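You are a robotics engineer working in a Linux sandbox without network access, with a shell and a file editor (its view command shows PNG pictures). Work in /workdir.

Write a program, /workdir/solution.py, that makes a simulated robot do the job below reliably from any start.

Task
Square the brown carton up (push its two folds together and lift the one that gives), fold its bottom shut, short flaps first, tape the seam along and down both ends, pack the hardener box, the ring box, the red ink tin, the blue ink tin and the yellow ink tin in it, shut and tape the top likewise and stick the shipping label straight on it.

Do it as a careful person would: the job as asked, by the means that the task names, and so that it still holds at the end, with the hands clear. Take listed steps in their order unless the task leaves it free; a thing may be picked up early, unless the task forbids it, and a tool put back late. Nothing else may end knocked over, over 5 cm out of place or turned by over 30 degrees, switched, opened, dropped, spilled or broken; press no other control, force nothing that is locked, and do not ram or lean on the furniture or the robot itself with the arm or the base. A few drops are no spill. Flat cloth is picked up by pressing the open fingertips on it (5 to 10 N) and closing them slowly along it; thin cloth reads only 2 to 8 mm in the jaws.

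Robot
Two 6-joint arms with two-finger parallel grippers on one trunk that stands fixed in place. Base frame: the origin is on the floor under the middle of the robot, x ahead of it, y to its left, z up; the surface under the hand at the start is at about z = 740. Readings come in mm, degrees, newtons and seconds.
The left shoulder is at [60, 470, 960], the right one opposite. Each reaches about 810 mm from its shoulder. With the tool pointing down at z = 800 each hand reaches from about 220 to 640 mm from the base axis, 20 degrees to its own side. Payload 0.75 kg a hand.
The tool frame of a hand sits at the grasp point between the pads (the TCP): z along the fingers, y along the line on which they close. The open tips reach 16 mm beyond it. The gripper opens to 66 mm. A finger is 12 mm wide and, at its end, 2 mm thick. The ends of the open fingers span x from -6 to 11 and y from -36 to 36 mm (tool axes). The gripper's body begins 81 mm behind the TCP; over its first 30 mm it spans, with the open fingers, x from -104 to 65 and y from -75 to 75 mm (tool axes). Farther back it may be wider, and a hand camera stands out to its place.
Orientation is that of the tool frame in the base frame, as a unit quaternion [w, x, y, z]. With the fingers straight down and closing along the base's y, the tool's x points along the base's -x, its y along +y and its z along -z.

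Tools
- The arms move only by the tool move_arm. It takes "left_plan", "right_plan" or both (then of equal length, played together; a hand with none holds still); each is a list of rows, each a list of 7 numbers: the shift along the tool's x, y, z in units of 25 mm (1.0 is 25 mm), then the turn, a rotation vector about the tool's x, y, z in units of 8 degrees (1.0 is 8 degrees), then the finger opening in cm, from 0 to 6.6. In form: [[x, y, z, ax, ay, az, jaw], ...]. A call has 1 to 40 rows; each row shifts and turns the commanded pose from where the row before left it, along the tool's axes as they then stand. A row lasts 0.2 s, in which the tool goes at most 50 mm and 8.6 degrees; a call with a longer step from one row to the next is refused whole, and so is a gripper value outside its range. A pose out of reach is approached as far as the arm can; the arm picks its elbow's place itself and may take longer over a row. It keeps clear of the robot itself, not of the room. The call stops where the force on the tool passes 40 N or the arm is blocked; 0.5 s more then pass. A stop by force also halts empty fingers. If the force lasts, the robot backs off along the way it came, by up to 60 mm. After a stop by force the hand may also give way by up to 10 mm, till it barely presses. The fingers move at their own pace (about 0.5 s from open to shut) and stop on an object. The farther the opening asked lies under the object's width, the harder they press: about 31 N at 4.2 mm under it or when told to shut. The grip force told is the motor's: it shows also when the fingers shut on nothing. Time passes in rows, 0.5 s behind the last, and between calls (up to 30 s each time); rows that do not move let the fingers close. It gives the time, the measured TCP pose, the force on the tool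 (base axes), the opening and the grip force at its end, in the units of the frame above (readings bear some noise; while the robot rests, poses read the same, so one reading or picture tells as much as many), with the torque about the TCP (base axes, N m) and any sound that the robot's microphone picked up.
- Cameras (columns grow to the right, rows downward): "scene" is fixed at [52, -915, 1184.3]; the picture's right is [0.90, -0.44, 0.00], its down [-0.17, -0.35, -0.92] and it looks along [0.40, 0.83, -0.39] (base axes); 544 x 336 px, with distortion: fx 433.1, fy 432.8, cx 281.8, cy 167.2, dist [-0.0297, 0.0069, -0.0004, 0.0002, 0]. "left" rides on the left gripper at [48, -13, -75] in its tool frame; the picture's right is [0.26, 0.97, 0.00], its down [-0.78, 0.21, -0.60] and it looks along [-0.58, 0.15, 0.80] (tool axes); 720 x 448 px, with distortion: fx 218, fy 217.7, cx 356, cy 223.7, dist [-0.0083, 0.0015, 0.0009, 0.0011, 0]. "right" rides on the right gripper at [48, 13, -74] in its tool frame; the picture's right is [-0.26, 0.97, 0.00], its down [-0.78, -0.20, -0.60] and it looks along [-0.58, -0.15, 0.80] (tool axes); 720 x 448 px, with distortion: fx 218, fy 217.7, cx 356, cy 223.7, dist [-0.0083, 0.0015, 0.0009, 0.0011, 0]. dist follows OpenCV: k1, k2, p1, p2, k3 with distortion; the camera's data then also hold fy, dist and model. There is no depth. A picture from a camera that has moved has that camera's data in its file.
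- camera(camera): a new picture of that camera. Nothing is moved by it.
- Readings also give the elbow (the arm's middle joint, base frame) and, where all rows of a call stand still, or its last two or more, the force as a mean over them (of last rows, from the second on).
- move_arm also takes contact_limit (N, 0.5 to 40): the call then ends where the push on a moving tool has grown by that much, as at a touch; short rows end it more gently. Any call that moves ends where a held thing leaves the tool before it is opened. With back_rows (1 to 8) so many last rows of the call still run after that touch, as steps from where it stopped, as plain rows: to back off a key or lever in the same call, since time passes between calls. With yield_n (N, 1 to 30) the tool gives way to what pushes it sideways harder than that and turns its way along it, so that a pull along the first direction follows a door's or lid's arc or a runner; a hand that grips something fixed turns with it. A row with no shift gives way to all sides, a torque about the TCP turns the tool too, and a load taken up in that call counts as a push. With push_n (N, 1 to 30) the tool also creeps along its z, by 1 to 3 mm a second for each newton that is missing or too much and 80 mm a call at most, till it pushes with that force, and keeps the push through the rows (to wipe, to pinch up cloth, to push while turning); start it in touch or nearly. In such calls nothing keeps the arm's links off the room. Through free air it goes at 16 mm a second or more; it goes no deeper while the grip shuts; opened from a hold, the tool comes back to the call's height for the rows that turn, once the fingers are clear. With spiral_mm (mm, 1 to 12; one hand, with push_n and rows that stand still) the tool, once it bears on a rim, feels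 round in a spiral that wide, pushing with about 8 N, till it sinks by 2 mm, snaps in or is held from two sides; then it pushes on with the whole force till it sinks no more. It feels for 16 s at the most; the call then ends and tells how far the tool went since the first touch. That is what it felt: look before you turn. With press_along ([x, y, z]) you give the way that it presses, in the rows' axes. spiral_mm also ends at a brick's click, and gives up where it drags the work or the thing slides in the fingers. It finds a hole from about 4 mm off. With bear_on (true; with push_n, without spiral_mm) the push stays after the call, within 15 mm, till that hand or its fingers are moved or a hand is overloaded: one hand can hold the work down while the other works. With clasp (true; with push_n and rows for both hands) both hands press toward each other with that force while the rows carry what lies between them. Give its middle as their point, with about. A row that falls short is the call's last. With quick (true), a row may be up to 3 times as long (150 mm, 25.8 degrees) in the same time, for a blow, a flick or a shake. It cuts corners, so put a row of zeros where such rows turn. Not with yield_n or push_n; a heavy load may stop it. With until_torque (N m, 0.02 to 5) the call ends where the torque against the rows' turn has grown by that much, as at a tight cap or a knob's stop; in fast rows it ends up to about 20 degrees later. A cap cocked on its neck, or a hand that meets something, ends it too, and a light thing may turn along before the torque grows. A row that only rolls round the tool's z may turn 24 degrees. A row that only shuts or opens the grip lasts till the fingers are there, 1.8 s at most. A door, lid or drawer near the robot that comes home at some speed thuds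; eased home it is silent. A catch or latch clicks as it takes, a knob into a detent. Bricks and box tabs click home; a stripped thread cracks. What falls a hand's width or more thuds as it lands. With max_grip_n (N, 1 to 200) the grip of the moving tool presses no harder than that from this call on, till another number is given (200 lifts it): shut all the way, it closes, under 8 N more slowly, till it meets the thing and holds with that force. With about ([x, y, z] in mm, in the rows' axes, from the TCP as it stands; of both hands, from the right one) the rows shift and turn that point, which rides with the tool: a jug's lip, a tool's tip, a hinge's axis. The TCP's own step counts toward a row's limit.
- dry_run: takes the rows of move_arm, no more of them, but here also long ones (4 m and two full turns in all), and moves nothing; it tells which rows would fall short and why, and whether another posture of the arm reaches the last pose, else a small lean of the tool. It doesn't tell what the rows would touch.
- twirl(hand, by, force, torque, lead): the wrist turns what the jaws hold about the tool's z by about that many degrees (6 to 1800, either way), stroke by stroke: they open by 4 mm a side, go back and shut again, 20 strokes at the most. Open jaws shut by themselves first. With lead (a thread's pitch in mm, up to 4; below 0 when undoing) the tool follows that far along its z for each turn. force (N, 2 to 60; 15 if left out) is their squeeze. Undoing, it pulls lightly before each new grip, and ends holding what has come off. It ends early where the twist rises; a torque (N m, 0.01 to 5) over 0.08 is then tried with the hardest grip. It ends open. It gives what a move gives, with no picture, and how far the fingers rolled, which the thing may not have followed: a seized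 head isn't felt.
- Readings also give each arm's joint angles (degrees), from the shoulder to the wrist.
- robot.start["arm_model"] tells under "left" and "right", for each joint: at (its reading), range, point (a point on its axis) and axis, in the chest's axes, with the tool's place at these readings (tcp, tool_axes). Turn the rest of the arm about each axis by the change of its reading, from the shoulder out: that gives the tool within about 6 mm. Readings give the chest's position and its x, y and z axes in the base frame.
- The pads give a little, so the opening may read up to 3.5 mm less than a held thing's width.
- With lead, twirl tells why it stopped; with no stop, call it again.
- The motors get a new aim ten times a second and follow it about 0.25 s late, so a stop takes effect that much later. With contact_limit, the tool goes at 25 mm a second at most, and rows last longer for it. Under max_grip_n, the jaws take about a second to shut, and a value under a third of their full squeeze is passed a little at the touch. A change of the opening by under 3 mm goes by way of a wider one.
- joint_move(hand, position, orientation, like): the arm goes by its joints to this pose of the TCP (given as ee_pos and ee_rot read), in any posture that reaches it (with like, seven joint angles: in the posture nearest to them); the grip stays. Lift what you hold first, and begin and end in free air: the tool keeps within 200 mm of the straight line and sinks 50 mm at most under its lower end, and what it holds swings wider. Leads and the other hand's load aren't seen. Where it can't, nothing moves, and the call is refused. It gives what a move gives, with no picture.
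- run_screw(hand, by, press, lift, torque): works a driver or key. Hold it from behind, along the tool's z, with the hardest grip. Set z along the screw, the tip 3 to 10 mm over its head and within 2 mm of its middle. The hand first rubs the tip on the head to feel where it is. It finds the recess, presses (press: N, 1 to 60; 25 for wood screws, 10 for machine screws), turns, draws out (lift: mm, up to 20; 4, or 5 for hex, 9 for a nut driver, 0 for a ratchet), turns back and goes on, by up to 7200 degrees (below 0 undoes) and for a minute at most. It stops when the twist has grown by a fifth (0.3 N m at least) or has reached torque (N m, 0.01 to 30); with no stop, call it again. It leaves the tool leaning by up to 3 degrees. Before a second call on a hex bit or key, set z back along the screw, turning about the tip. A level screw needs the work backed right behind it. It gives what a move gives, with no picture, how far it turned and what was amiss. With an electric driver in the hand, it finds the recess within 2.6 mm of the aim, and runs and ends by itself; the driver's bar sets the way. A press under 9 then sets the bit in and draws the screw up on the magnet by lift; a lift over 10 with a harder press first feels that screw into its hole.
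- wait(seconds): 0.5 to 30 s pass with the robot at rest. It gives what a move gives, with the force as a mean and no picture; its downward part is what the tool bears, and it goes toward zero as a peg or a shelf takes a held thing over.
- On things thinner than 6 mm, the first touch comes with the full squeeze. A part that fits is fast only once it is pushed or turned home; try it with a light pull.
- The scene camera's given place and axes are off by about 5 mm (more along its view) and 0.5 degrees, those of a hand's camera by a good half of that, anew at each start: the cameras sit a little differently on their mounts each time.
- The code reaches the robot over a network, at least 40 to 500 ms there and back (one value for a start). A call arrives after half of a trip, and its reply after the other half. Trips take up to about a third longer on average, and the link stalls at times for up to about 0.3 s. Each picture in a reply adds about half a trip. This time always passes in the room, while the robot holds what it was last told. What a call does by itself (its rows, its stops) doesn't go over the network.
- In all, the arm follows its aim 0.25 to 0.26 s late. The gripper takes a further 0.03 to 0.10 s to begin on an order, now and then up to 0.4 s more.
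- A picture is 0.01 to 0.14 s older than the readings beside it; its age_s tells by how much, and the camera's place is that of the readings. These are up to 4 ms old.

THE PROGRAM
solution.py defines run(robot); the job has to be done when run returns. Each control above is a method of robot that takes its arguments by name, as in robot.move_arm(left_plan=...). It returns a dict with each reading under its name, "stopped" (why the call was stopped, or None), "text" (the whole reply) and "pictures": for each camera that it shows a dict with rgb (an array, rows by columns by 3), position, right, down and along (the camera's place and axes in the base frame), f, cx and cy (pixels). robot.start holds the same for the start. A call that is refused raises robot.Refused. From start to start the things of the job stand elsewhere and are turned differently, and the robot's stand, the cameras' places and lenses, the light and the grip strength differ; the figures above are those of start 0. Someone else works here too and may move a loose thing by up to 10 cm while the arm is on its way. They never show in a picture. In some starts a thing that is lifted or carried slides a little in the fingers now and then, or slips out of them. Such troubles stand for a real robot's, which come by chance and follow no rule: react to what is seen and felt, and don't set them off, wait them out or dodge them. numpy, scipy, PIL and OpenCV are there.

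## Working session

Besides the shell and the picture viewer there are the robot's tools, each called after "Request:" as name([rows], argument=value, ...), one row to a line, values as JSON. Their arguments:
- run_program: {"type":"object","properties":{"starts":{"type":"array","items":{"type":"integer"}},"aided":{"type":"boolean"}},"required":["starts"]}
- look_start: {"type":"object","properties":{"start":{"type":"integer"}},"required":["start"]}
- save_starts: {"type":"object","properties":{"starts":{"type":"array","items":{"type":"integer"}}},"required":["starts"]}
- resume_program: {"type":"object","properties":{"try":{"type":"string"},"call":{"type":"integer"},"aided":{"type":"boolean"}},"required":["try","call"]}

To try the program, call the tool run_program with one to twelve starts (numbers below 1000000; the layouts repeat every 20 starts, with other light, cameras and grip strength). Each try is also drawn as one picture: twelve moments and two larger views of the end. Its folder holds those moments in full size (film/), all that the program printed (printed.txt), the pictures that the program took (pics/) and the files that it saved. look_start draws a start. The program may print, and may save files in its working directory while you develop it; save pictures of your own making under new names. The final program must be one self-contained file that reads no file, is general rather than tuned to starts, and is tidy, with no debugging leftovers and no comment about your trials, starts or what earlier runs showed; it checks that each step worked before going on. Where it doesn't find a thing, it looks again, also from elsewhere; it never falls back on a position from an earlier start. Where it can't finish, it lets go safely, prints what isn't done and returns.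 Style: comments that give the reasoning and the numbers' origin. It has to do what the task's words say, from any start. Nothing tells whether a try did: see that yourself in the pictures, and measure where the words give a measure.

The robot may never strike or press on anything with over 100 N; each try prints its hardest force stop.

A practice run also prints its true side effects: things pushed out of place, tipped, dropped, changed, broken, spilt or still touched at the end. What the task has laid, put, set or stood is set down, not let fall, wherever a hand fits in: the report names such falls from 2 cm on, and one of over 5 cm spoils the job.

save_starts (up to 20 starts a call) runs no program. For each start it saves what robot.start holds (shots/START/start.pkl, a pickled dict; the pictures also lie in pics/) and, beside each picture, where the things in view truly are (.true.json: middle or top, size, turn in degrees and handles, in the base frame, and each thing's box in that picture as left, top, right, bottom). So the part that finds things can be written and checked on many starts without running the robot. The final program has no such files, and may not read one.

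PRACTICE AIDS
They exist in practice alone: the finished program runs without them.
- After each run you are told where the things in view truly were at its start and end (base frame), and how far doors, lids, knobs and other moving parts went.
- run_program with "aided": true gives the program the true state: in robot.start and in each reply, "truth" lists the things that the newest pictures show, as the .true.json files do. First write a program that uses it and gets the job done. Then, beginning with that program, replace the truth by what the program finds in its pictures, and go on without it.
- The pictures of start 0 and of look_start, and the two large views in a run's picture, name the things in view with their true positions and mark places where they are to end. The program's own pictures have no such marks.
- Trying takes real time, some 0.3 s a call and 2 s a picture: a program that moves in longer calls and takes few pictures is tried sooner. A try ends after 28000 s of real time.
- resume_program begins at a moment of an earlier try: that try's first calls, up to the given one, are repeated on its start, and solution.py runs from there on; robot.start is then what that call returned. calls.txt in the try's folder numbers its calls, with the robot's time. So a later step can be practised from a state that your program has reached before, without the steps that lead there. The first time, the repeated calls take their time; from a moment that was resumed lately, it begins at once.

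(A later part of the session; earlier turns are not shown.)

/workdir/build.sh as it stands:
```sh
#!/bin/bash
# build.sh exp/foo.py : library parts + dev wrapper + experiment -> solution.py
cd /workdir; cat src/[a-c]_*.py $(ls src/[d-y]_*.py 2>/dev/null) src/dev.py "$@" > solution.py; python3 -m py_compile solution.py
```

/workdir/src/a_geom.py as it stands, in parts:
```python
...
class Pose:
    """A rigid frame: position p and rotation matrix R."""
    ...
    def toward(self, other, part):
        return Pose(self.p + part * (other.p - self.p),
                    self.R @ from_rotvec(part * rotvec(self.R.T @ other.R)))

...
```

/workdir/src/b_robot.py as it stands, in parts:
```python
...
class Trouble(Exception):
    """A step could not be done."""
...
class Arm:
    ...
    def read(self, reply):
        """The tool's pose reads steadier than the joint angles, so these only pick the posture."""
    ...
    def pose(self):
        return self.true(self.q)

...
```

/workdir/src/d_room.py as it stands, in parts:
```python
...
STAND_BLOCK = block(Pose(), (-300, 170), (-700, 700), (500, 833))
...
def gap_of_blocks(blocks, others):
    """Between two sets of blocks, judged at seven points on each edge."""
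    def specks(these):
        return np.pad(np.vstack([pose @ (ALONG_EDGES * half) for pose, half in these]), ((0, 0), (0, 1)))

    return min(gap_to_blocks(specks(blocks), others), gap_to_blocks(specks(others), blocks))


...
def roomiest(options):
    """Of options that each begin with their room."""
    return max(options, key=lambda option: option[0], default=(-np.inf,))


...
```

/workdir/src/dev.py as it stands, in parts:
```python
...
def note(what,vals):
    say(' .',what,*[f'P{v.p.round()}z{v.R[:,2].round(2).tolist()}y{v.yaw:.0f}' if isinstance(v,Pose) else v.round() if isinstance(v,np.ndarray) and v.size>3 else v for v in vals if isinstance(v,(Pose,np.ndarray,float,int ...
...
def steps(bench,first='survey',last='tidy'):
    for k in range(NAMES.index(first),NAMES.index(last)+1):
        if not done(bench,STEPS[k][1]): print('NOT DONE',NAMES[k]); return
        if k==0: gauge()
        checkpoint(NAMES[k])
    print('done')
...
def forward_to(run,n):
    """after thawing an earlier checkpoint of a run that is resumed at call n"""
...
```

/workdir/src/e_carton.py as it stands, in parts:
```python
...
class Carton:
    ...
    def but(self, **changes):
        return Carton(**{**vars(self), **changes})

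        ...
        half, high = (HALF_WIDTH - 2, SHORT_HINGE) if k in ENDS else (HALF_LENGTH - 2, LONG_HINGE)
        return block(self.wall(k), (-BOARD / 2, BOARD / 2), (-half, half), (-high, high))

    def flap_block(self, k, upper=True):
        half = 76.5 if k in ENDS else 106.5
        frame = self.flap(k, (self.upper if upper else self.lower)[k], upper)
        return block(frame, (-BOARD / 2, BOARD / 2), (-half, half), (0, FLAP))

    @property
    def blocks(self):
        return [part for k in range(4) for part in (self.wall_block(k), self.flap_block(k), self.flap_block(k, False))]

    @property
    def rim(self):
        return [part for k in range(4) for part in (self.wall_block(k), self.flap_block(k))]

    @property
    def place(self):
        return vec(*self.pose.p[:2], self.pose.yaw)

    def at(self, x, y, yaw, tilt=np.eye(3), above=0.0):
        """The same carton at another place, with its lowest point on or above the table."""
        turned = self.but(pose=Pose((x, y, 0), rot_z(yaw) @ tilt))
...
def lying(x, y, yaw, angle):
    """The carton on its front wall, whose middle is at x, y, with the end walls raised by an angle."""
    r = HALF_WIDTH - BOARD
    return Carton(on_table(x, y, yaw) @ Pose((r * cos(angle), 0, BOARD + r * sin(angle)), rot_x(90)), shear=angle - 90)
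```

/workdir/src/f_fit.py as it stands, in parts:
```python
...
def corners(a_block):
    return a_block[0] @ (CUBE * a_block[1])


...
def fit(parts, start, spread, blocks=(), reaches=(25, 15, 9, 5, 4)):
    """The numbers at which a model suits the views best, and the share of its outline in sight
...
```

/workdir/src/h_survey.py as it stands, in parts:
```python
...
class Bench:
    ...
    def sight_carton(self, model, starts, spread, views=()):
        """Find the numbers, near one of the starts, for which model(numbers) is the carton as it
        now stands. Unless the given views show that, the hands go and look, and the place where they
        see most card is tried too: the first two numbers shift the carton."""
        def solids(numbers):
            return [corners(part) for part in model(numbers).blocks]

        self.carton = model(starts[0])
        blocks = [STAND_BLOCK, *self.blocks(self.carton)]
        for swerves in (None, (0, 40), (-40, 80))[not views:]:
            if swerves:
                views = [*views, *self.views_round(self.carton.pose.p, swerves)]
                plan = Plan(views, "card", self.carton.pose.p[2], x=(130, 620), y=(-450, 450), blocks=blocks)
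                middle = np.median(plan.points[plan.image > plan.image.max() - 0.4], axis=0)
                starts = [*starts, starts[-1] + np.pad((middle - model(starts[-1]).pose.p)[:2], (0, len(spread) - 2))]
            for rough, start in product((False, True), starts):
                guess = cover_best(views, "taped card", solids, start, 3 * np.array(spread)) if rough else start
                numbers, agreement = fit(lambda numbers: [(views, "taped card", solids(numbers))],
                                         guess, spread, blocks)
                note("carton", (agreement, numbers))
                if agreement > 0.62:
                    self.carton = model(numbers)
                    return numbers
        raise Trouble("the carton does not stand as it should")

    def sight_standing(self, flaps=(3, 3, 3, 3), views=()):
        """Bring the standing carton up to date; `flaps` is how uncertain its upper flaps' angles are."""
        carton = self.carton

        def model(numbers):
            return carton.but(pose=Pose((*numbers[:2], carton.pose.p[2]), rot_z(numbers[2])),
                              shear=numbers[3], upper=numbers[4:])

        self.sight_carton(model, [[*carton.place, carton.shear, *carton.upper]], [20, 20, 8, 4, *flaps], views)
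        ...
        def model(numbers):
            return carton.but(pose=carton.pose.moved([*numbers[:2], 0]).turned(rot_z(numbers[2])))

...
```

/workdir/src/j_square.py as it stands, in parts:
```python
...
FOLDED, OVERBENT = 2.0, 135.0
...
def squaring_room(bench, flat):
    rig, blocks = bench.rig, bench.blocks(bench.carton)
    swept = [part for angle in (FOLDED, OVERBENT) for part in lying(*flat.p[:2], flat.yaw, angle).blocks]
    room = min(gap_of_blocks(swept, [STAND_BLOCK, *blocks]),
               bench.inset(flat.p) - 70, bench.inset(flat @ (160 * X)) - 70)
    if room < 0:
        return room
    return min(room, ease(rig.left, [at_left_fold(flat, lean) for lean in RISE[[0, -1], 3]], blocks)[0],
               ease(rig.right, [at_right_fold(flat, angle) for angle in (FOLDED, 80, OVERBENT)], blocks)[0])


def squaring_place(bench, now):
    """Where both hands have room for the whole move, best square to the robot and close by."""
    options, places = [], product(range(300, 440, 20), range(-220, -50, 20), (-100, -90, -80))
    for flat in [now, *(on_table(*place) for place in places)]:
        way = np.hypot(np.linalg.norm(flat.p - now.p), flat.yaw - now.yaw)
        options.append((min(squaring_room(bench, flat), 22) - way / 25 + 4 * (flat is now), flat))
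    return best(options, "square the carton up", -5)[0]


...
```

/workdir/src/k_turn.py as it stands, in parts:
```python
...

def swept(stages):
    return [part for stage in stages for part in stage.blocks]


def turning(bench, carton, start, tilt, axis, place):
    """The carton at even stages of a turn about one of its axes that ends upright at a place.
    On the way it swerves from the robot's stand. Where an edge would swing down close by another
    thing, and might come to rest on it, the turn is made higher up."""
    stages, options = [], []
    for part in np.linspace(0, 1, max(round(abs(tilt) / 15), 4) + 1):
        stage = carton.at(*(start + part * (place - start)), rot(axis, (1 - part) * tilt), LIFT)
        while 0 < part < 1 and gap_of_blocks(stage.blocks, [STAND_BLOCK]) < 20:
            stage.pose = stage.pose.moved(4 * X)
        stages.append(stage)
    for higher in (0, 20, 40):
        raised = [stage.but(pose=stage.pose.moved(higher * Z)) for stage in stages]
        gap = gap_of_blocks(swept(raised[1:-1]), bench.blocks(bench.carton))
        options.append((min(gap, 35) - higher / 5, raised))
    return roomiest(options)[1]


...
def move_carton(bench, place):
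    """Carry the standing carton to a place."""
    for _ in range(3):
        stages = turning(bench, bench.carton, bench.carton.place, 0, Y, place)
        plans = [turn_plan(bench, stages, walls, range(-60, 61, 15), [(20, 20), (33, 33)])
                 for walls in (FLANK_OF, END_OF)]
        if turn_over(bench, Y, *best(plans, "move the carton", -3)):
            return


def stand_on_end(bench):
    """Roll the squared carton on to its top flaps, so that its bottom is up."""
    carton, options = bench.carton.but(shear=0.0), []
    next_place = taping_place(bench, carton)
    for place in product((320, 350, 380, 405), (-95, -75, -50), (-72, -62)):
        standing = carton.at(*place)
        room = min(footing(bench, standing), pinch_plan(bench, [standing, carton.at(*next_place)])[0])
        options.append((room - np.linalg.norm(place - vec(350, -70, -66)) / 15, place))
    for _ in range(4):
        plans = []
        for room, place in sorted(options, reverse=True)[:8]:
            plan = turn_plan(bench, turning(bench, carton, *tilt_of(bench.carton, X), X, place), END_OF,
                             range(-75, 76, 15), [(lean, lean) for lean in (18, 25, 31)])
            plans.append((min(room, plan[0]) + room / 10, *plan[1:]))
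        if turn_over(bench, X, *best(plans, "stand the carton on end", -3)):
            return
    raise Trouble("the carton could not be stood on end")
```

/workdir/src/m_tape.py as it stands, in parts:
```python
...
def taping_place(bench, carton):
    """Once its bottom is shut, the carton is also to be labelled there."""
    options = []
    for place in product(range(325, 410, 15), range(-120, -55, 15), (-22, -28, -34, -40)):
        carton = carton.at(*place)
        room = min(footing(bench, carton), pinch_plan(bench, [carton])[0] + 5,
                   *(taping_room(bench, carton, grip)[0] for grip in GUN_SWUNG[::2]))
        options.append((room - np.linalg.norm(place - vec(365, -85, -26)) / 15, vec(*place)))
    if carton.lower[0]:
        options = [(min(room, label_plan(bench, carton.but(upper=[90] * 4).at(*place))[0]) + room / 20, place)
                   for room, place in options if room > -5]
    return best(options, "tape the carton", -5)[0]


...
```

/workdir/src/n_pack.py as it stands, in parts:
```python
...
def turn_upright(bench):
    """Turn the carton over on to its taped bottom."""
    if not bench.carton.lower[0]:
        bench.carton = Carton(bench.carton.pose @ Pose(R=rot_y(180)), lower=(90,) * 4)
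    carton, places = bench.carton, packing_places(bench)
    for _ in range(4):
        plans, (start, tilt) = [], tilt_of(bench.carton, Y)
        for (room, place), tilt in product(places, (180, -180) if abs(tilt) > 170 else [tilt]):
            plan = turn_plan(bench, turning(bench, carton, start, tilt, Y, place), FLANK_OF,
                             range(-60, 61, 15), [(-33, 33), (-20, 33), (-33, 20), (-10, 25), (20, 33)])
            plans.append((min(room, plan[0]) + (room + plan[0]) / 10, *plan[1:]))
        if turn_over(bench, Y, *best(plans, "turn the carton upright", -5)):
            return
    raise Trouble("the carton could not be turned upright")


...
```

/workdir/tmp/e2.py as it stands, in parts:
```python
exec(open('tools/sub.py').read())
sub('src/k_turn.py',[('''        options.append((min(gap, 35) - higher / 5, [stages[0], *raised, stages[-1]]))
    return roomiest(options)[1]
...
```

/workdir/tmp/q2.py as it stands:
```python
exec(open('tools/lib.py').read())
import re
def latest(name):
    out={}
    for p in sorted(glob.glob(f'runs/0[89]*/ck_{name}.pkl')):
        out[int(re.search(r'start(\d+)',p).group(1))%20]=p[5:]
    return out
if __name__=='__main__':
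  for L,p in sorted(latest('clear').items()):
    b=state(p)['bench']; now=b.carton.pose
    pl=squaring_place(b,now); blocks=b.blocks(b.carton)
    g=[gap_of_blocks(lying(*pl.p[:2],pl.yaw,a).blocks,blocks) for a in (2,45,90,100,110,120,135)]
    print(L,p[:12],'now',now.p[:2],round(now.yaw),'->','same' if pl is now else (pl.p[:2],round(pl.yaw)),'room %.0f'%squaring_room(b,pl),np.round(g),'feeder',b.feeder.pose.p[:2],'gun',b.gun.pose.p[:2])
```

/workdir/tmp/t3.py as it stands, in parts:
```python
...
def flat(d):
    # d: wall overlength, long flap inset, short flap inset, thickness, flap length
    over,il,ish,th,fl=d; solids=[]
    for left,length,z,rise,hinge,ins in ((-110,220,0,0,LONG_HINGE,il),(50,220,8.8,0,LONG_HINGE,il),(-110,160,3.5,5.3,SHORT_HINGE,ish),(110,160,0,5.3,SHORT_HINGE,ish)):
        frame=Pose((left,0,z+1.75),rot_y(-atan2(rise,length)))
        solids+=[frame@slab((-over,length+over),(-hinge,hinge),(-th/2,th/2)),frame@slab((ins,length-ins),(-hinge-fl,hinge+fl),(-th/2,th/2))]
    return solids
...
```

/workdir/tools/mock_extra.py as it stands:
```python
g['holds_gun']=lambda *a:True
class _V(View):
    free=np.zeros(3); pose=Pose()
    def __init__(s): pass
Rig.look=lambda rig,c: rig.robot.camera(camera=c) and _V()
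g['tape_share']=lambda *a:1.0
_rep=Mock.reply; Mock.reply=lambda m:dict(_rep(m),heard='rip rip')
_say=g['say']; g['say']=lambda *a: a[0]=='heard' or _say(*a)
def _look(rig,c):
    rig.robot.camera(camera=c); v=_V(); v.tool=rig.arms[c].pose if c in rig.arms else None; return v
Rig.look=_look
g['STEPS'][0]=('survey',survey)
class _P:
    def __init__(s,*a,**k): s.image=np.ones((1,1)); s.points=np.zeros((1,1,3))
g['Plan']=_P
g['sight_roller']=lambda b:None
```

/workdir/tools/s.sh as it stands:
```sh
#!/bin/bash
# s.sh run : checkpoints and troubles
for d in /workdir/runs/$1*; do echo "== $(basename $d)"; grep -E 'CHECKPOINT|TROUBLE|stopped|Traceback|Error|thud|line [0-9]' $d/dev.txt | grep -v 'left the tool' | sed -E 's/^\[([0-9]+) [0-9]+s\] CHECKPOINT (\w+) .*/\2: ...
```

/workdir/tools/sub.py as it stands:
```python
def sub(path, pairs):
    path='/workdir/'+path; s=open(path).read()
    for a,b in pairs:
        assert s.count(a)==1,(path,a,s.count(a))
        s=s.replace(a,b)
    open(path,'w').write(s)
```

```bash
cd /workdir && cat > tmp/e3.py <<'E'
exec(open('tools/sub.py').read())
sub('src/k_turn.py',[('''def swept(stages):
    return [part for stage in stages for part in stage.blocks]
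''','''def swept(stages):
    """The carton's parts at each stage, and at two places between one and the next."""
    poses = [a.pose.toward(b.pose, third / 3) for a, b in zip(stages, stages[1:]) for third in range(3)]
    parts = stages[0].but(pose=Pose()).blocks
    return [(pose @ part, half) for pose in [*poses, stages[-1].pose] for part, half in parts]
'''),('swept(raised[1:-1])','swept(raised[1:])')])
sub('src/j_square.py',[('''    swept = [part for angle in (FOLDED, OVERBENT) for part in lying(*flat.p[:2], flat.yaw, angle).blocks]
    room = min(gap_of_blocks(swept, [''','''    parts = [part for angle in (FOLDED, 100, 118, OVERBENT) for part in lying(*flat.p[:2], flat.yaw, angle).blocks]
    room = min(gap_of_blocks(parts, ['''),('product(range(300, 440, 20), range(-220, -50, 20), (-100, -90, -80))','product(range(300, 430, 10), range(-220, -50, 20), (-100, -90, -85, -80))')])
E
python3 tmp/e3.py; grep -n "swept" src/*.py | cut -c1-120
(python3 tmp/q4.py square stand_on_end 0 > tmp/a.txt &  python3 tmp/q4.py square stand_on_end 1 > tmp/b.txt; wait); sort -n tmp/a.txt tmp/b.txt | cut -d' ' -f1,3- | grep -v "up 22"
(python3 tmp/q4.py taped turn_upright 0 > tmp/a.txt &  python3 tmp/q4.py taped turn_upright 1 > tmp/b.txt; wait); sort -n tmp/a.txt tmp/b.txt | cut -d' ' -f1,3- | sed 's/from.*to/to/'; time python3 tmp/q2.py | sed 's/feeder.*//'
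```

```text
src/k_turn.py:26:def swept(stages):
src/k_turn.py:45:        gap = gap_of_blocks(swept(raised[1:]), bench.blocks(bench.carton))
src/k_turn.py:69:    parts = swept([*stages[1:], stages[-1].at(*stages[-1].place)])
src/m_gun.py:99:            swept = block(pose, (-292, 70), (-30, 115 + hold % 180), (0, 60))
src/m_gun.py:100:            room = min(room, gap_of_blocks([swept], blocks), gun_grasp(bench, pose)[0] + 8)
src/o_label.py:121:    swept = [arm_balls("left", inverse("left", nip @ grip, left.q), 0) for nip in nips[::4]]
src/o_label.py:122:    R, q = pressing_plan(bench, np.vstack(swept))
2 from [322. -85.] mid [336. -67.] to [350. -50. -72.] up 62 score 15 things 32 (end 56) stand 19 {'left': (17, 30, 18), 'right': (13, -30, 18)} 7s
7 from [ 328. -146.] mid [ 324. -111.] to [320. -75. -72.] up 62 score 12 things 20 (end 71) stand 17 {'left': (17, 30, 18), 'right': (14, -15, 25)} 7s
10 from [ 330. -172.] mid [ 325. -124.] to [320. -75. -72.] up 62 score 11 things 17 (end 33) stand 25 {'left': (17, 30, 18), 'right': (10, -30, 18)} 7s
13 from [ 317. -147.] mid [ 318. -111.] to [320. -75. -72.] up 42 score 10 things 24 (end 71) stand 14 {'left': (17, 30, 18), 'right': (8, -30, 25)} 7s
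15 from [316. -92.] mid [333. -84.] to [350. -75. -72.] up 62 score 7 things 9 (end 46) stand 13 {'left': (17, 30, 18), 'right': (8, -30, 18)} 7s
16 from [ 334. -173.] mid [ 327. -124.] to [320. -75. -72.] up 62 score 12 things 20 (end 37) stand 29 {'left': (17, 30, 18), 'right': (11, -30, 18)} 7s
17 from [ 380. -128.] mid [ 365. -102.] to [350. -75. -72.] up 62 score 18 things 35 (end 79) stand 48 {'left': (17, 30, 18), 'right': (16, -15, 31)} 8s
0 to [340.   5. -10.] up 62 score 9 things 30 (end 34) stand 26 {'left': (10, -15, -33), 'right': (16, -15, -33)} 21s
1 to [360.   5. -20.] up 22 score 9 things 65 (end 69) stand 17 {'left': (10, 0, -20), 'right': (16, -30, -20)} 23s
2 to [320. -10. -20.] up 22 score 9 things 22 (end 25) stand 15 {'left': (14, 0, -33), 'right': (11, -15, -10)} 24s
3 to [360.   5. -20.] up 22 score 9 things 64 (end 64) stand 47 {'left': (7, 0, -33), 'right': (16, 30, -10)} 23s
4 to [320. -10. -20.] up 22 score 9 things 33 (end 39) stand 14 {'left': (10, 0, -33), 'right': (11, -15, -20)} 23s
5 to [340.   5. -10.] up 42 score 10 things 33 (end 66) stand 38 {'left': (14, 0, -33), 'right': (18, -15, -10)} 23s
6 to [340.   5. -10.] up 62 score 10 things 24 (end 29) stand 40 {'left': (11, 0, -33), 'right': (15, -45, -33)} 23s
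7 to [320.  35. -20.] up 62 score 9 things 15 (end 22) stand 15 {'left': (14, 0, -20), 'right': (16, -15, -33)} 21s
8 to [360.   5. -20.] up 22 score 9 things 30 (end 38) stand 17 {'left': (10, 0, -20), 'right': (16, -30, -20)} 23s
9 to [340.   5. -10.] up 22 score 9 things 58 (end 72) stand 36 {'left': (10, 0, -33), 'right': (18, -15, -10)} 21s
10 to [320. -55. -20.] up 22 score 0 things 7 (end 8) stand 15 {'left': (3, -60, -33), 'right': (12, -45, -33)} 22s
11 to [360.   5. -20.] up 22 score 9 things 31 (end 41) stand 17 {'left': (11, -15, -20), 'right': (16, -30, -20)} 22s
12 to [400.  20. -20.] up 22 score 3 things 30 (end 30) stand 86 {'left': (2, -15, -33), 'right': (17, 30, -10)} 18s
13 to [320.  35. -20.] up 62 score 8 things 14 (end 20) stand 15 {'left': (11, 0, -20), 'right': (15, -15, -33)} 21s
14 to [360.   5. -20.] up 22 score 9 things 39 (end 39) stand 48 {'left': (8, 0, -33), 'right': (15, -15, -10)} 21s
15 to [320. -25. -20.] up 62 score 8 things 14 (end 15) stand 15 {'left': (16, 0, -33), 'right': (13, -30, -33)} 22s
16 to [320. -55. -20.] up 22 score -4 things 10 (end 11) stand 15 {'left': (-4, -60, -20), 'right': (12, -45, -33)} 22s
17 to [340.  20. -10.] up 62 score 9 things 21 (end 25) stand 26 {'left': (11, -30, -33), 'right': (17, -15, -33)} 22s
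18 to [320. -25. -10.] up 22 score 6 things 19 (end 19) stand 16 {'left': (5, 0, -33), 'right': (11, -15, -20)} 23s
19 to [320.   5. -10.] up 62 score 10 things 23 (end 27) stand 21 {'left': (12, -15, -33), 'right': (16, -15, -33)} 23s
0 098_start100 now [ 348.9 -193.2] -81 -> (array([ 350., -140.]), -80) room 19 [58. 52. 44. 46. 48. 50. 54.] 
1 098_start101 now [472.5 -96.2] -68 -> (array([400., -60.]), -85) room 19 [62. 63. 42. 39. 36. 33. 27.] 
2 098_start102 now [ 349.  -116.1] -92 -> (array([ 320., -100.]), -90) room 13 [26. 44. 41. 33. 29. 16. 13.] 
3 097_start83/ now [ 390.  -222.7] -76 -> (array([ 350., -140.]), -80) room 19 [ 64. 105. 107. 107. 104.  93.  80.] 
4 097_start84/ now [ 381.4 -121.6] -90 -> (array([ 320., -120.]), -90) room 19 [65. 71. 68. 58. 49. 33. 19.] 
5 097_start85/ now [ 415.9 -173.1] -86 -> (array([ 380., -120.]), -80) room 19 [77. 76. 53. 50. 49. 51. 58.] 
6 097_start86/ now [ 378.7 -168.2] -93 -> (array([ 350., -140.]), -80) room 19 [68. 68. 54. 50. 50. 50. 52.] 
7 097_start87/ now [ 298.1 -205.7] -62 -> (array([320., -80.]), -90) room 19 [26. 26. 19. 22. 25. 26. 26.] 
8 098_start88/ now [ 445.9 -190.7] -72 -> (array([ 380., -120.]), -80) room 19 [49. 49. 49. 49. 49. 49. 49.] 
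9 098_start89/ now [ 298.6 -110.6] -63 -> (array([320., -80.]), -90) room 19 [59. 86. 86. 86. 80. 60. 27.] 
10 098_start90/ now [ 328.3 -169.5] -90 -> same room -1 [60. 58. 55. 42. 27. 11. -1.] 
11 097_start91/ now [ 390.4 -196.9] -100 -> (array([ 360., -140.]), -80) room 19 [77. 72. 65. 68. 72. 75. 71.] 
12 097_start92/ now [ 478.7 -124.8] -90 -> (array([ 410., -100.]), -80) room 19 [69. 69. 58. 54. 53. 54. 59.] 
13 097_start93/ now [ 380.4 -212.8] -72 -> (array([320., -80.]), -90) room 18 [20. 20. 15. 18. 20. 20. 20.] 
14 098_start94/ now [ 436.3 -115.3] -89 -> (array([ 380., -100.]), -85) room 19 [55. 55. 55. 44. 33. 27. 27.] 
15 098_start95/ now [ 415.5 -189.3] -125 -> (array([ 330., -140.]), -85) room 12 [35. 35. 32. 26. 22. 10. 13.] 
16 098_start96/ now [ 332.1 -167.1] -90 -> same room -0 [63. 59. 56. 42. 28. 12. -0.] 
17 098_start97/ now [ 422.2 -214.4] -100 -> (array([ 350., -140.]), -80) room 19 [54. 54. 44. 40. 39. 41. 46.] 
18 098_start98/ now [ 304.5 -148.9] -92 -> (array([ 310., -140.]), -90) room 10 [32. 85. 82. 69. 55. 38. 12.] 
19 098_start99/ now [ 383.2 -134.3] -87 -> (array([320., -80.]), -90) room 19 [33. 33. 33. 28. 26. 28. 33.] 
real	2m28.516s
user	2m3.873s
sys	0m24.789s
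```

```bash
cd /workdir && grep -n "sight_standing\|sight_carton\|\.lower\b\|lower=" src/*.py | cut -c1-170; sed -n 60,121p src/l_flaps.py; cat src/p_job.py; grep -n "^def fit" -A42 src/f_fit.py
```

```text
src/e_carton.py:23:    def __init__(self, pose, upper=(0, 0, 0, 0), lower=(0, 0, 0, 0), shear=0.0):
src/e_carton.py:24:        self.pose, self.upper, self.lower, self.shear = pose, np.array(upper, float), lower, shear
src/e_carton.py:48:        frame = self.flap(k, (self.upper if upper else self.lower)[k], upper)
src/h_survey.py:210:    def sight_carton(self, model, starts, spread, views=()):
src/h_survey.py:235:    def sight_standing(self, flaps=(3, 3, 3, 3), views=()):
src/h_survey.py:243:        self.sight_carton(model, [[*carton.place, carton.shear, *carton.upper]], [20, 20, 8, 4, *flaps], views)
src/h_survey.py:266:        self.false_alarm = np.linalg.norm(self.sight_carton(model, [np.zeros(3)], [30, 30, 8])) < 6
src/j_square.py:154:    bench.sight_carton(lambda numbers: lying(*numbers[:3], np.clip(numbers[3], FOLDED, 110)),
src/k_turn.py:86:        bench.sight_standing()
src/k_turn.py:89:        bench.sight_carton(tipped, [[*carton.place, tilt, 0] for tilt in tilts], [30, 30, 8, 6, 5])
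src/l_flaps.py:73:    bench.sight_standing((15, 15, 5, 5))
src/l_flaps.py:121:    bench.sight_standing((1, 1, 15, 15))
src/m_tape.py:52:    if carton.lower[0]:
src/m_tape.py:175:    carton, ends, others = bench.sight_standing((1, 1, 15, 15), views), {}, None
src/n_pack.py:95:    if not bench.carton.lower[0]:
src/n_pack.py:96:        bench.carton = Carton(bench.carton.pose @ Pose(R=rot_y(180)), lower=(90,) * 4)
src/n_pack.py:147:    carton = bench.sight_standing((0.5, 0.5, 8, 8), [above, rig.look("right")])
    arc = [(carton, 35 - 55 * sin(a - 4), 55 * cos(a - 4)) for a in range(0, 91, 15)]
    go([*arc, (stages[0], -24, -PINCH_DEPTH)], step=9)
    tell("in")
    for opening in (45, 28, 14, 14):        # wall and flap form a wedge that would squeeze the hands up
        rig.left.jaw = rig.right.jaw = opening
        go([(stages[0], 3 - opening / 2, -PINCH_DEPTH)], 2.0, step=4, max_grip_n=15)
    tell("pinched")
    pinched = all(8 < arm.width < 28 for arm in rig.arms.values())
    go([(stage, -3, 2 - PINCH_DEPTH) for stage in stages[1:]], 2.0, step=8, turn=3)
    tell("carried")
    rig.left.jaw = rig.right.jaw = OPEN
    go([(stages[-1], -20, 4 - PINCH_DEPTH), (stages[-1], -20, 35)], step=7, max_grip_n=200)
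    bench.carton = stages[-1].but(upper=[90, 90, *carton.upper[2:]])
    bench.sight_standing((15, 15, 5, 5))
    return pinched


def on_long_flap(carton, k, angle, way, R):
    """The shut fingertips on a long flap, to bend it in (way 1) or out (-1), which takes 0.27 N m."""
    flap, radius = carton.flap(k, angle), 66 - abs(angle) / 9
    push = way * 270 / radius * (way * (angle - carton.upper[k]) > 5)
    return Press(touching(flap @ vec(4 * way, 0, radius), R), -push * flap.R[:, 0])


def long_flap_plan(bench, carton, angle):
    """The room to bend both long flaps to an angle, and for each hand its attitude and first joint angles."""
    blocks, plan, others, way = bench.blocks(bench.carton), {}, None, np.sign(angle)
    for side, k in FLANK_OF.items():
        arm, outward, options = bench.rig.arms[side], carton.wall(k).yaw, []
        for lean, swerve, spin in product((35, 50) if way > 0 else (12, 24), (0, -30, 30, -55, 55), (180, 135, 225, 0)):
            R = attitude(lean, outward + swerve, outward + swerve + spin)
            poses = [on_long_flap(carton, k, there, way, R) for there in (carton.upper[k] - 24 * way, angle / 2, angle)]
            room, q = ease(arm, poses, blocks, 0, others=others)
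            room = min(room, gap_to_blocks(arm_balls(side, q, 0), carton.blocks) + 8)
            options.append((min(room, 18) - abs(swerve) / 30 - abs(spin - 180) / 90, R, q, poses[-1 if way > 0 else 0]))
        *plan[side], inmost = roomiest(options)
        others = arm_balls(side, inverse(side, inmost, plan[side][2]), 0)
    return min(choice[0] for choice in plan.values()), {side: choice[1:] for side, choice in plan.items()}


def bend_long_flaps(bench, angle):
    """Both at once, so that the two pushes cancel. They spring back nearly halfway."""
    rig, carton, way = bench.rig, bench.carton, np.sign(angle)
    plan, = best([long_flap_plan(bench, carton, angle)], "bend the long flaps", -6)

    def goals(angles):
        return {side: [on_long_flap(carton, FLANK_OF[side], there, way, R)
                       for there in angles(carton.upper[FLANK_OF[side]])]
                for side, (R, _) in plan.items()}

    for arm in rig.arms.values():
        rig.grip(arm, 0)
    travel(rig, bench.blocks(), **{side: q - rig.arms[side].error(q) for side, (_, q) in plan.items()})
    if not bench.carton_stayed():
        return
    rig.settle(rig.left, rig.right)
    rig.work(**goals(lambda now: np.linspace(now - 2 * way, angle, abs(angle) // 11 + 1)))
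    tell("bent")
    rig.move(step=10, **{side: [back.moved(0), off.moved(20 * Z)]
                         for side, (back, off) in goals(lambda now: (angle - 29 * way, angle - 64 * way)).items()})
    bench.carton = carton.but(upper=[*carton.upper[:2], *[0.66 * angle - 10 * way] * 2])
    bench.sight_standing((1, 1, 15, 15))


# ----------------------------------------------------------------------------------------------
# The job
# ----------------------------------------------------------------------------------------------

def shut_short_flaps(bench):
    """If the second pinch feels wrong too, the long flaps will show whether the short ones are in."""
    for _ in range(3):
        if fold_short_flaps(bench, taping_place(bench, bench.carton)) and min(bench.carton.upper[:2]) > 70:
            return


def shut_long_flaps(bench):
    """From 36 degrees on, the open fingers can span both flaps and hold them down."""
    for _ in range(3):
        if min(bench.carton.upper[2:]) > 37:
            return
        bend_long_flaps(bench, 89)
    if min(bench.carton.upper[2:]) < 34:
        raise Trouble("the long flaps do not shut")


def tape_end(bench):
    """The first strip counts if its two tails were both heard and seen, a later one if either."""
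    first = True
    for _ in range(5):
        if bench.tails_heard is None:
            if taping_room(bench, bench.carton, GUN_SWUNG[1])[0] < -2:
                move_carton(bench, taping_place(bench, bench.carton))
            shut_long_flaps(bench)
            take_gun(bench)
            tape_seam(bench)
            put_gun_back(bench)
        if bench.tails_heard is not None:
            holding, seen = tape_shown(bench)
            heard, bench.tails_heard = bench.tails_heard, None
            if holding and (heard and seen if first else heard or seen):
                return
            first = False
    raise Trouble("the tape does not hold the seam")


def tidy_up(bench):
    for _ in range(3):
        if bench.gun_hangs or bench.gun_fallen and not bench.rig.right.load:
            take_gun(bench)
        if not bench.rig.right.load:
            return
        put_gun_back(bench)


def let_go(bench):
    """After trouble: ease off, draw both hands up, and set down what they still hold."""
    rig = bench.rig
    for arm in rig.arms.values():
        arm.bias = np.zeros(6)
        if arm.held is None and not arm.load:
            arm.jaw = min(arm.width + 20, OPEN)
        with suppress(Trouble):
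            rig.move(**{arm.side: arm.pose}, step=8)
            for _ in range(4):
                if gap_to_blocks(balls_of(arm), [TABLE_BLOCK, *bench.blocks(bench.gun)]) < 25:
                    rig.move(**{arm.side: arm.goal.ahead(-12).moved(30 * Z)}, step=10)
    for _ in range(3):      # a thing may slip again while it is being put down
        with suppress(Trouble):
            if bench.in_hand and not lost(bench):
                put_aside(bench)
        with suppress(Trouble):
            if rig.right.load and not holds_gun(rig.right):
                find_fallen_gun(bench)
            if rig.right.load or bench.tails_heard is not None:
                tidy_up(bench)
        if not (bench.in_hand or rig.right.load):
            return


STEPS = [("finding the things", Bench.survey), ("making room", clear_space), ("squaring the carton up", square_up),
         ("turning its bottom up", stand_on_end), ("folding the bottom's short flaps", shut_short_flaps),
         ("folding its long flaps", shut_long_flaps), ("taping the bottom", tape_end),
         ("turning the carton upright", turn_upright), ("opening it wide", flare), ("packing the five items", pack),
         ("folding the top's short flaps", shut_short_flaps), ("folding its long flaps", shut_long_flaps),
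         ("taping the top", tape_end), ("laying the label on", place_label), ("pressing it on straight", press_label),
         ("putting the tape gun back", tidy_up)]


def done(bench, step):
    """Each step goes on from where things stand, so after trouble it can be tried again."""
    for _ in range(6):
        try:
            step(bench)
            return True
        except (Trouble, ValueError) as trouble:        # the latter from a fit to pictures that show nothing
            print(f"Trouble: {trouble}.")
            trace()
            let_go(bench)
    return False


def run(robot):
    bench = Bench(Rig(robot))
    for k, (_, step) in enumerate(STEPS):
        if not done(bench, step):
            print("Not done: " + ", ".join(name for name, _ in STEPS[k:]) + ".")
            return
    print("The carton is packed, taped at bottom and top, and labelled.")
103:def fit(parts, start, spread, blocks=(), reaches=(25, 15, 9, 5, 4)):
104-    """The numbers at which a model suits the views best, and the share of its outline in sight
105-    that then lies on an edge. parts(numbers) lists views, paint and solids for each of its parts;
106-    `spread` is how far each number may be expected to lie from `start`."""
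107-    start, spread = np.array(start, float), np.array(spread, float)
108-    change = np.zeros(len(start))
109-    for reach in reaches:
110-        outlines = [[Outline(view, solids, paint, reach, blocks) for view in views]
111-                    for views, paint, solids in parts(start + change * spread)]
112-        scale = max(0.7, reach / 6)
113-
114-        def misses(trial):
115-            shapes = [np.vstack(solids) for _, _, solids in parts(start + trial * spread)]
116-            return np.concatenate([o.misses(shape) for shape, group in zip(shapes, outlines) for o in group])
117-
118-        def cost(trial):
119-            # Stray edges count less and less. Neighbouring points err alike, hence the 0.4.
120-            m = misses(trial)
121-            return np.r_[0.4 * np.sign(m) * np.sqrt(np.log1p((m / scale) ** 2)), trial]
122-
123-        change = least_squares(cost, change, method="lm", max_nfev=6 * (len(start) + 1),
124-                               xtol=1e-3, ftol=1e-3).x
125-    in_sight = sum(o.open.sum() for group in outlines for o in group)
126-    return start + change * spread, (np.abs(misses(change)) < 2).sum() / max(in_sight, 12)
127-
128-
129-def cover_best(views, paint, solids, start, spread):
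130-    """A rough fit from far off: the numbers at which solids(numbers) cover most of the paint and
131-    least else. Each round scatters its trials like the best of the round before."""
132-    scale, chance = 0.25, np.random.default_rng(0)
133-    gains = [cv2.resize((2 * view.paint(paint) - 1) * view.free, None, fx=scale, fy=scale,
134-                        interpolation=cv2.INTER_AREA) for view in views]
135-
136-    def gain(numbers):
137-        total, model = 0.0, solids(numbers)
138-        for view, worth in zip(views, gains):
139-            cover = np.zeros_like(worth)
140-            for solid in model:
141-                view.fill(cover, solid, 1, scale)
142-            total += (cover * worth).sum()
143-        return total
144-
145-    for _ in range(8):
```

```bash
cd /workdir && cat > tmp/e4.py <<'E'
exec(open('tools/sub.py').read())
sub('src/h_survey.py',[('''        see most card is tried too: the first two numbers shift the carton."""
        def solids(numbers):
            return [corners(part) for part in model(numbers).blocks]

        self.carton = model(starts[0])
        blocks = [STAND_BLOCK, *self.blocks(self.carton)]
''','''        see most card is tried too: the first two numbers shift the carton. Last of all, its flaps are
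        allowed to have been bent."""
        def solids(numbers, shape=model):
            return [corners(part) for part in shape(numbers).blocks]

        def bent(numbers):
            carton = model(numbers[:-8])
            return carton.but(upper=carton.upper + numbers[-8:-4], lower=carton.lower + numbers[-4:])

        self.carton = model(starts[0])
        blocks, tried = [STAND_BLOCK, *self.blocks(self.carton)], []
'''),('''                    self.carton = model(numbers)
                    return numbers
        raise Trouble("the carton does not stand as it should")
''','''                    self.carton = model(numbers)
                    return numbers
                tried.append((agreement, numbers))
        play = np.where(np.r_[self.carton.upper, self.carton.lower] < 80, 8, 0.1)       # shut flaps stay shut
        numbers, agreement = fit(lambda numbers: [(views, "taped card", solids(numbers, bent))],
                                 np.pad(roomiest(tried)[1], (0, 8)), [*spread, *play], blocks)
        note("bent carton", (agreement, numbers))
        if agreement < 0.6:
            raise Trouble("the carton does not stand as it should")
        self.carton = bent(numbers)
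        return numbers[:-8]
''')])
sub('src/e_carton.py',[('''    @property
    def place(self):
''','''    @property
    def on_its_bottom(self):
        return self.lower[0] > 80

    @property
    def place(self):
''')])
sub('src/m_tape.py',[('if carton.lower[0]:','if carton.on_its_bottom:'),('Once its bottom is shut, the carton is also','Once it stands on its bottom, the carton is also')])
sub('src/n_pack.py',[('if not bench.carton.lower[0]:','if not bench.carton.on_its_bottom:'),('"turn the carton upright", -5','"turn the carton upright", -9')])
sub('src/k_turn.py',[('"move the carton", -3','"move the carton", -7'),('"stand the carton on end", -3','"stand the carton on end", -7')])
E
python3 tmp/e4.py; cat exp/all.py; cat > exp/r1.py <<'E'
RESUME='098_start95/ck_clear.pkl'
def main(bench):
    forward_to('098_start95',121)
    bench.carton=lying(328,-87,-90,85)
    steps(bench,'square','long')
E
grep -n "def forward_to" -A22 src/dev.py; grep -n "def steps" -A25 src/dev.py; sed -n 119,124p runs/098_start95/calls.txt | cut -c1-150
```

```text
def main(bench): steps(bench)
142:def forward_to(run,n):
143-    """after thawing an earlier checkpoint of a run that is resumed at call n"""
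144-    rig=DEV['rig']
145-    for e in _pk.load(open(f'/workdir/runs/{run}/log.pkl','rb'))['log']:
146-        if rig.robot.n<e['n']<=n and e['call']!='camera':
147-            for s,a in rig.arms.items():
148-                for row in e['kw'].get(s+'_plan',[]): a.aim=a.aim@Pose(vec(*row[:3])*25,from_rotvec(vec(*row[3:6])*8)); a.jaw=row[6]*10
149-                if e['kw'].get('hand')==s: a.aim=Pose(e['kw']['position'],Rotation.from_quat(np.roll(e['kw']['orientation'],-1)).as_matrix())
150-                a.read(e['reply']); a.goal_q=a.q.copy()
151-                if e['reply']['stopped']: a.restart()
152-    rig.robot.n=n
124:def steps(bench,first='survey',last='tidy'):
125-    for k in range(NAMES.index(first),NAMES.index(last)+1):
126-        if not done(bench,STEPS[k][1]): print('NOT DONE',NAMES[k]); return
127-        if k==0: gauge()
128-        checkpoint(NAMES[k])
129-    print('done')
130-def cshow(tag,want=None,cam='scene'):
131-    """true pose of the carton against a wanted one"""
132-    if MOCK: return
133-    rig=DEV['rig']; rig.look(cam); T={t['name']:t for t in rig.robot.fresh}
134-    P={k[13:]:DEV['G']@vec(*t['centre']) for k,t in T.items() if k.startswith('brown carton') and 'centre' in t}
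135-    s=tag
136-    for a in rig.arms.values(): s+=f' {a.side[0].upper()} err{a.pose.p-a.goal.p} rot{rotvec(a.goal.R.T@a.pose.R).round()} F{a.force.round()}'
137-    for w in ('right','back','left','front'):
138-        if w+' top flap' in P and w+' bottom flap' in P:
139-            d=P[w+' bottom flap']-P[w+' top flap']; s+=f' axis el {atan2(d[2],np.hypot(*d[:2])):.0f}'; break
140-    if want: s+=f' (want {np.degrees(np.arcsin(want.pose.R[2,2])):.0f})'+''.join(f' {w[0]}{(want.pose.inv()@P[w+" wall"]).round()}' for w in ('left','right','back') if w+' wall' in P)
141-    say(s,'W',*[T[k]['now'] for k in ('brown carton right wall',) if k in T])
142-def forward_to(run,n):
143-    """after thawing an earlier checkpoint of a run that is resumed at call n"""
144-    rig=DEV['rig']
145-    for e in _pk.load(open(f'/workdir/runs/{run}/log.pkl','rb'))['log']:
146-        if rig.robot.n<e['n']<=n and e['call']!='camera':
147-            for s,a in rig.arms.items():
148-                for row in e['kw'].get(s+'_plan',[]): a.aim=a.aim@Pose(vec(*row[:3])*25,from_rotvec(vec(*row[3:6])*8)); a.jaw=row[6]*10
149-                if e['kw'].get('hand')==s: a.aim=Pose(e['kw']['position'],Rotation.from_quat(np.roll(e['kw']['orientation'],-1)).as_matrix())
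119 190.7 s move_arm
120 195.3 s move_arm
121 200.5 s move_arm
122 203.0 s move_arm
123 203.1 s camera
124 203.3 s camera
```

```bash
cd /workdir && cat > tmp/e5.py <<'E'
exec(open('tools/sub.py').read())
sub('src/h_survey.py',[('''        play = np.where(''','''        unbent, numbers = roomiest(tried)
        play = np.where('''),('np.pad(roomiest(tried)[1], (0, 8))','np.pad(numbers, (0, 8))'),('if agreement < 0.6:\n            raise Trouble("the carton does','if unbent < 0.4 or agreement < 0.6:\n            raise Trouble("the carton does')])
E
python3 tmp/e5.py; sed -i "s/'square','long'/'square','tidy'/" exp/r1.py; ./build.sh exp/r1.py
```

```text
(no output)
```

Request:
resume_program(try="098_start95", call=121)

```text
start 95: the program ran to its end; ended at 1068 s after 532 calls; force stops 0; side effects: none; picture: runs/099_start95/film.png
truly, at the start (base frame, mm): brown carton middle [416.0, -191.0, 742.0], turned -125.0 degrees; hardener box middle [533.0, 260.0, 756.0], turned 163.0 degrees; brown carton inside top [379.0, -166.0, 823.0], turned -125.0 degrees; ring box middle [372.0, 65.0, 752.0], turned -57.0 degrees; ink tin middle [281.0, 41.0, 760.0], turned 86.0 degrees; ink tin middle [303.0, 280.0, 760.0], turned 174.0 degrees; ink tin middle [326.0, 170.0, 760.0], turned -109.0 degrees; shipping label middle [514.0, 59.0, 815.0], turned -101.0 degrees; brown carton left wall middle [433.0, -167.0, 748.0], turned to 2.0 degrees (shut 90.0, open 0.0); brown carton left bottom flap middle [361.0, -117.0, 748.0], turned to 0.0 degrees (shut 90.0, open 0.0); brown carton front bottom flap middle [341.0, -139.0, 742.0], turned to 0.0 degrees (shut 90.0, open 0.0); brown carton left top flap middle [505.0, -216.0, 748.0], turned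 to 0.0 degrees (shut 90.0, open 0.0); brown carton front top flap middle [491.0, -243.0, 742.0], turned to 0.0 degrees (shut 90.0, open 0.0); brown carton back wall middle [325.0, -323.0, 751.0], turned to 178.0 degrees (shut 90.0, open 0.0); brown carton back bottom flap middle [250.0, -271.0, 751.0], turned to 0.0 degrees (shut 90.0, open 0.0); brown carton back top flap middle [400.0, -375.0, 751.0], turned to 0.0 degrees (shut 90.0, open 0.0)
truly, at the end (base frame, mm): brown carton middle [327.0, -157.0, 792.0], turned 155.0 degrees; shipping label middle [380.0, -41.0, 845.0], turned -114.0 degrees; brown carton front top flap middle [344.0, -120.0, 843.0], turned to 90.2 degrees (shut 90.0, open 0.0); brown carton left top flap middle [429.0, -112.0, 836.0], turned to 94.5 degrees (shut 90.0, open 0.0); brown carton back top flap middle [384.0, -48.0, 843.0], turned to 90.4 degrees (shut 90.0, open 0.0); brown carton right top flap middle [298.0, -55.0, 835.0], turned to 96.4 degrees (shut 90.0, open 0.0); brown carton left wall middle [465.0, -131.0, 792.0], turned to 92.2 degrees (shut 90.0, open 0.0); brown carton right wall middle [262.0, -37.0, 792.0], turned to 92.2 degrees (shut 90.0, open 0.0); brown carton back wall middle [401.0, -11.0, 792.0], turned to 87.8 degrees (shut 90.0, open 0.0); label feeder middle [539.0, 54.0, 777.0], turned -101.0 degrees
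truly, parts that move: brown carton left wall turns from 90 (shut) to 0 (open) degrees: 2 at the start, 2 to 135.1 on the way, 92.2 at the end; brown carton left bottom flap turns from 90 (shut) to 0 (open) degrees: 0 at the start, 0 to 166.4 on the way, 89.7 at the end; brown carton front bottom flap turns from 90 (shut) to 0 (open) degrees: 0 at the start, -1.5 to 90.5 on the way, 90 at the end; brown carton left top flap turns from 90 (shut) to 0 (open) degrees: 0 at the start, 0 to 160.8 on the way, 94.5 at the end; brown carton front top flap turns from 90 (shut) to 0 (open) degrees: 0 at the start, -52.9 to 90.5 on the way, 90.2 at the end; brown carton back wall turns from 90 (shut) to 0 (open) degrees: 178 at the start, 45 to 178 on the way, 87.8 at the end; brown carton back bottom flap turns from 90 (shut) to 0 (open) degrees: 0 at the start, -1.5 to 90.5 on the way, 90 at the end; brown carton back top flap turns from 90 (shut) to 0 (open) degrees: 0 at the start, -55.8 to 90.4 on the way, 90.4 at the end
done
```

```bash
cd /workdir && tools/s.sh 099_start95; grep "bent carton" runs/099_start95/dev.txt; ./build.sh exp/all.py; (python3 tools/mock.py -q 7 > tmp/a.txt 2>&1 & python3 tools/mock.py -q 15 > tmp/b.txt 2>&1; wait); tail -3 tmp/a.txt tmp/b.txt | cut -c1-200
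```

```text
== 099_start95
square:129 stood:154 short:172 long:204 taped:284 upright:302 flared:329 packed:470 short2:490 long2:517 taped2:603 label:639 pressed:653 tidy:653 
07:45:08
[129 212s]  . bent carton 0.83 [314. -98. -97.  91.   0.  -0.  -1.   0.  -0.  14.  -8.   1.]tail: option used in invalid context -- 3
```

```bash
cd /workdir && tail -n 3 tmp/a.txt | cut -c1-200; tail -n 3 tmp/b.txt | cut -c1-200
```

```text
    low: way in 5.2
done
7 mock: robot time 865 s, 355 calls, 160 pics, cpu 67.9 s
    low: way in 5.7
done
15 mock: robot time 819 s, 332 calls, 154 pics, cpu 67.7 s
```

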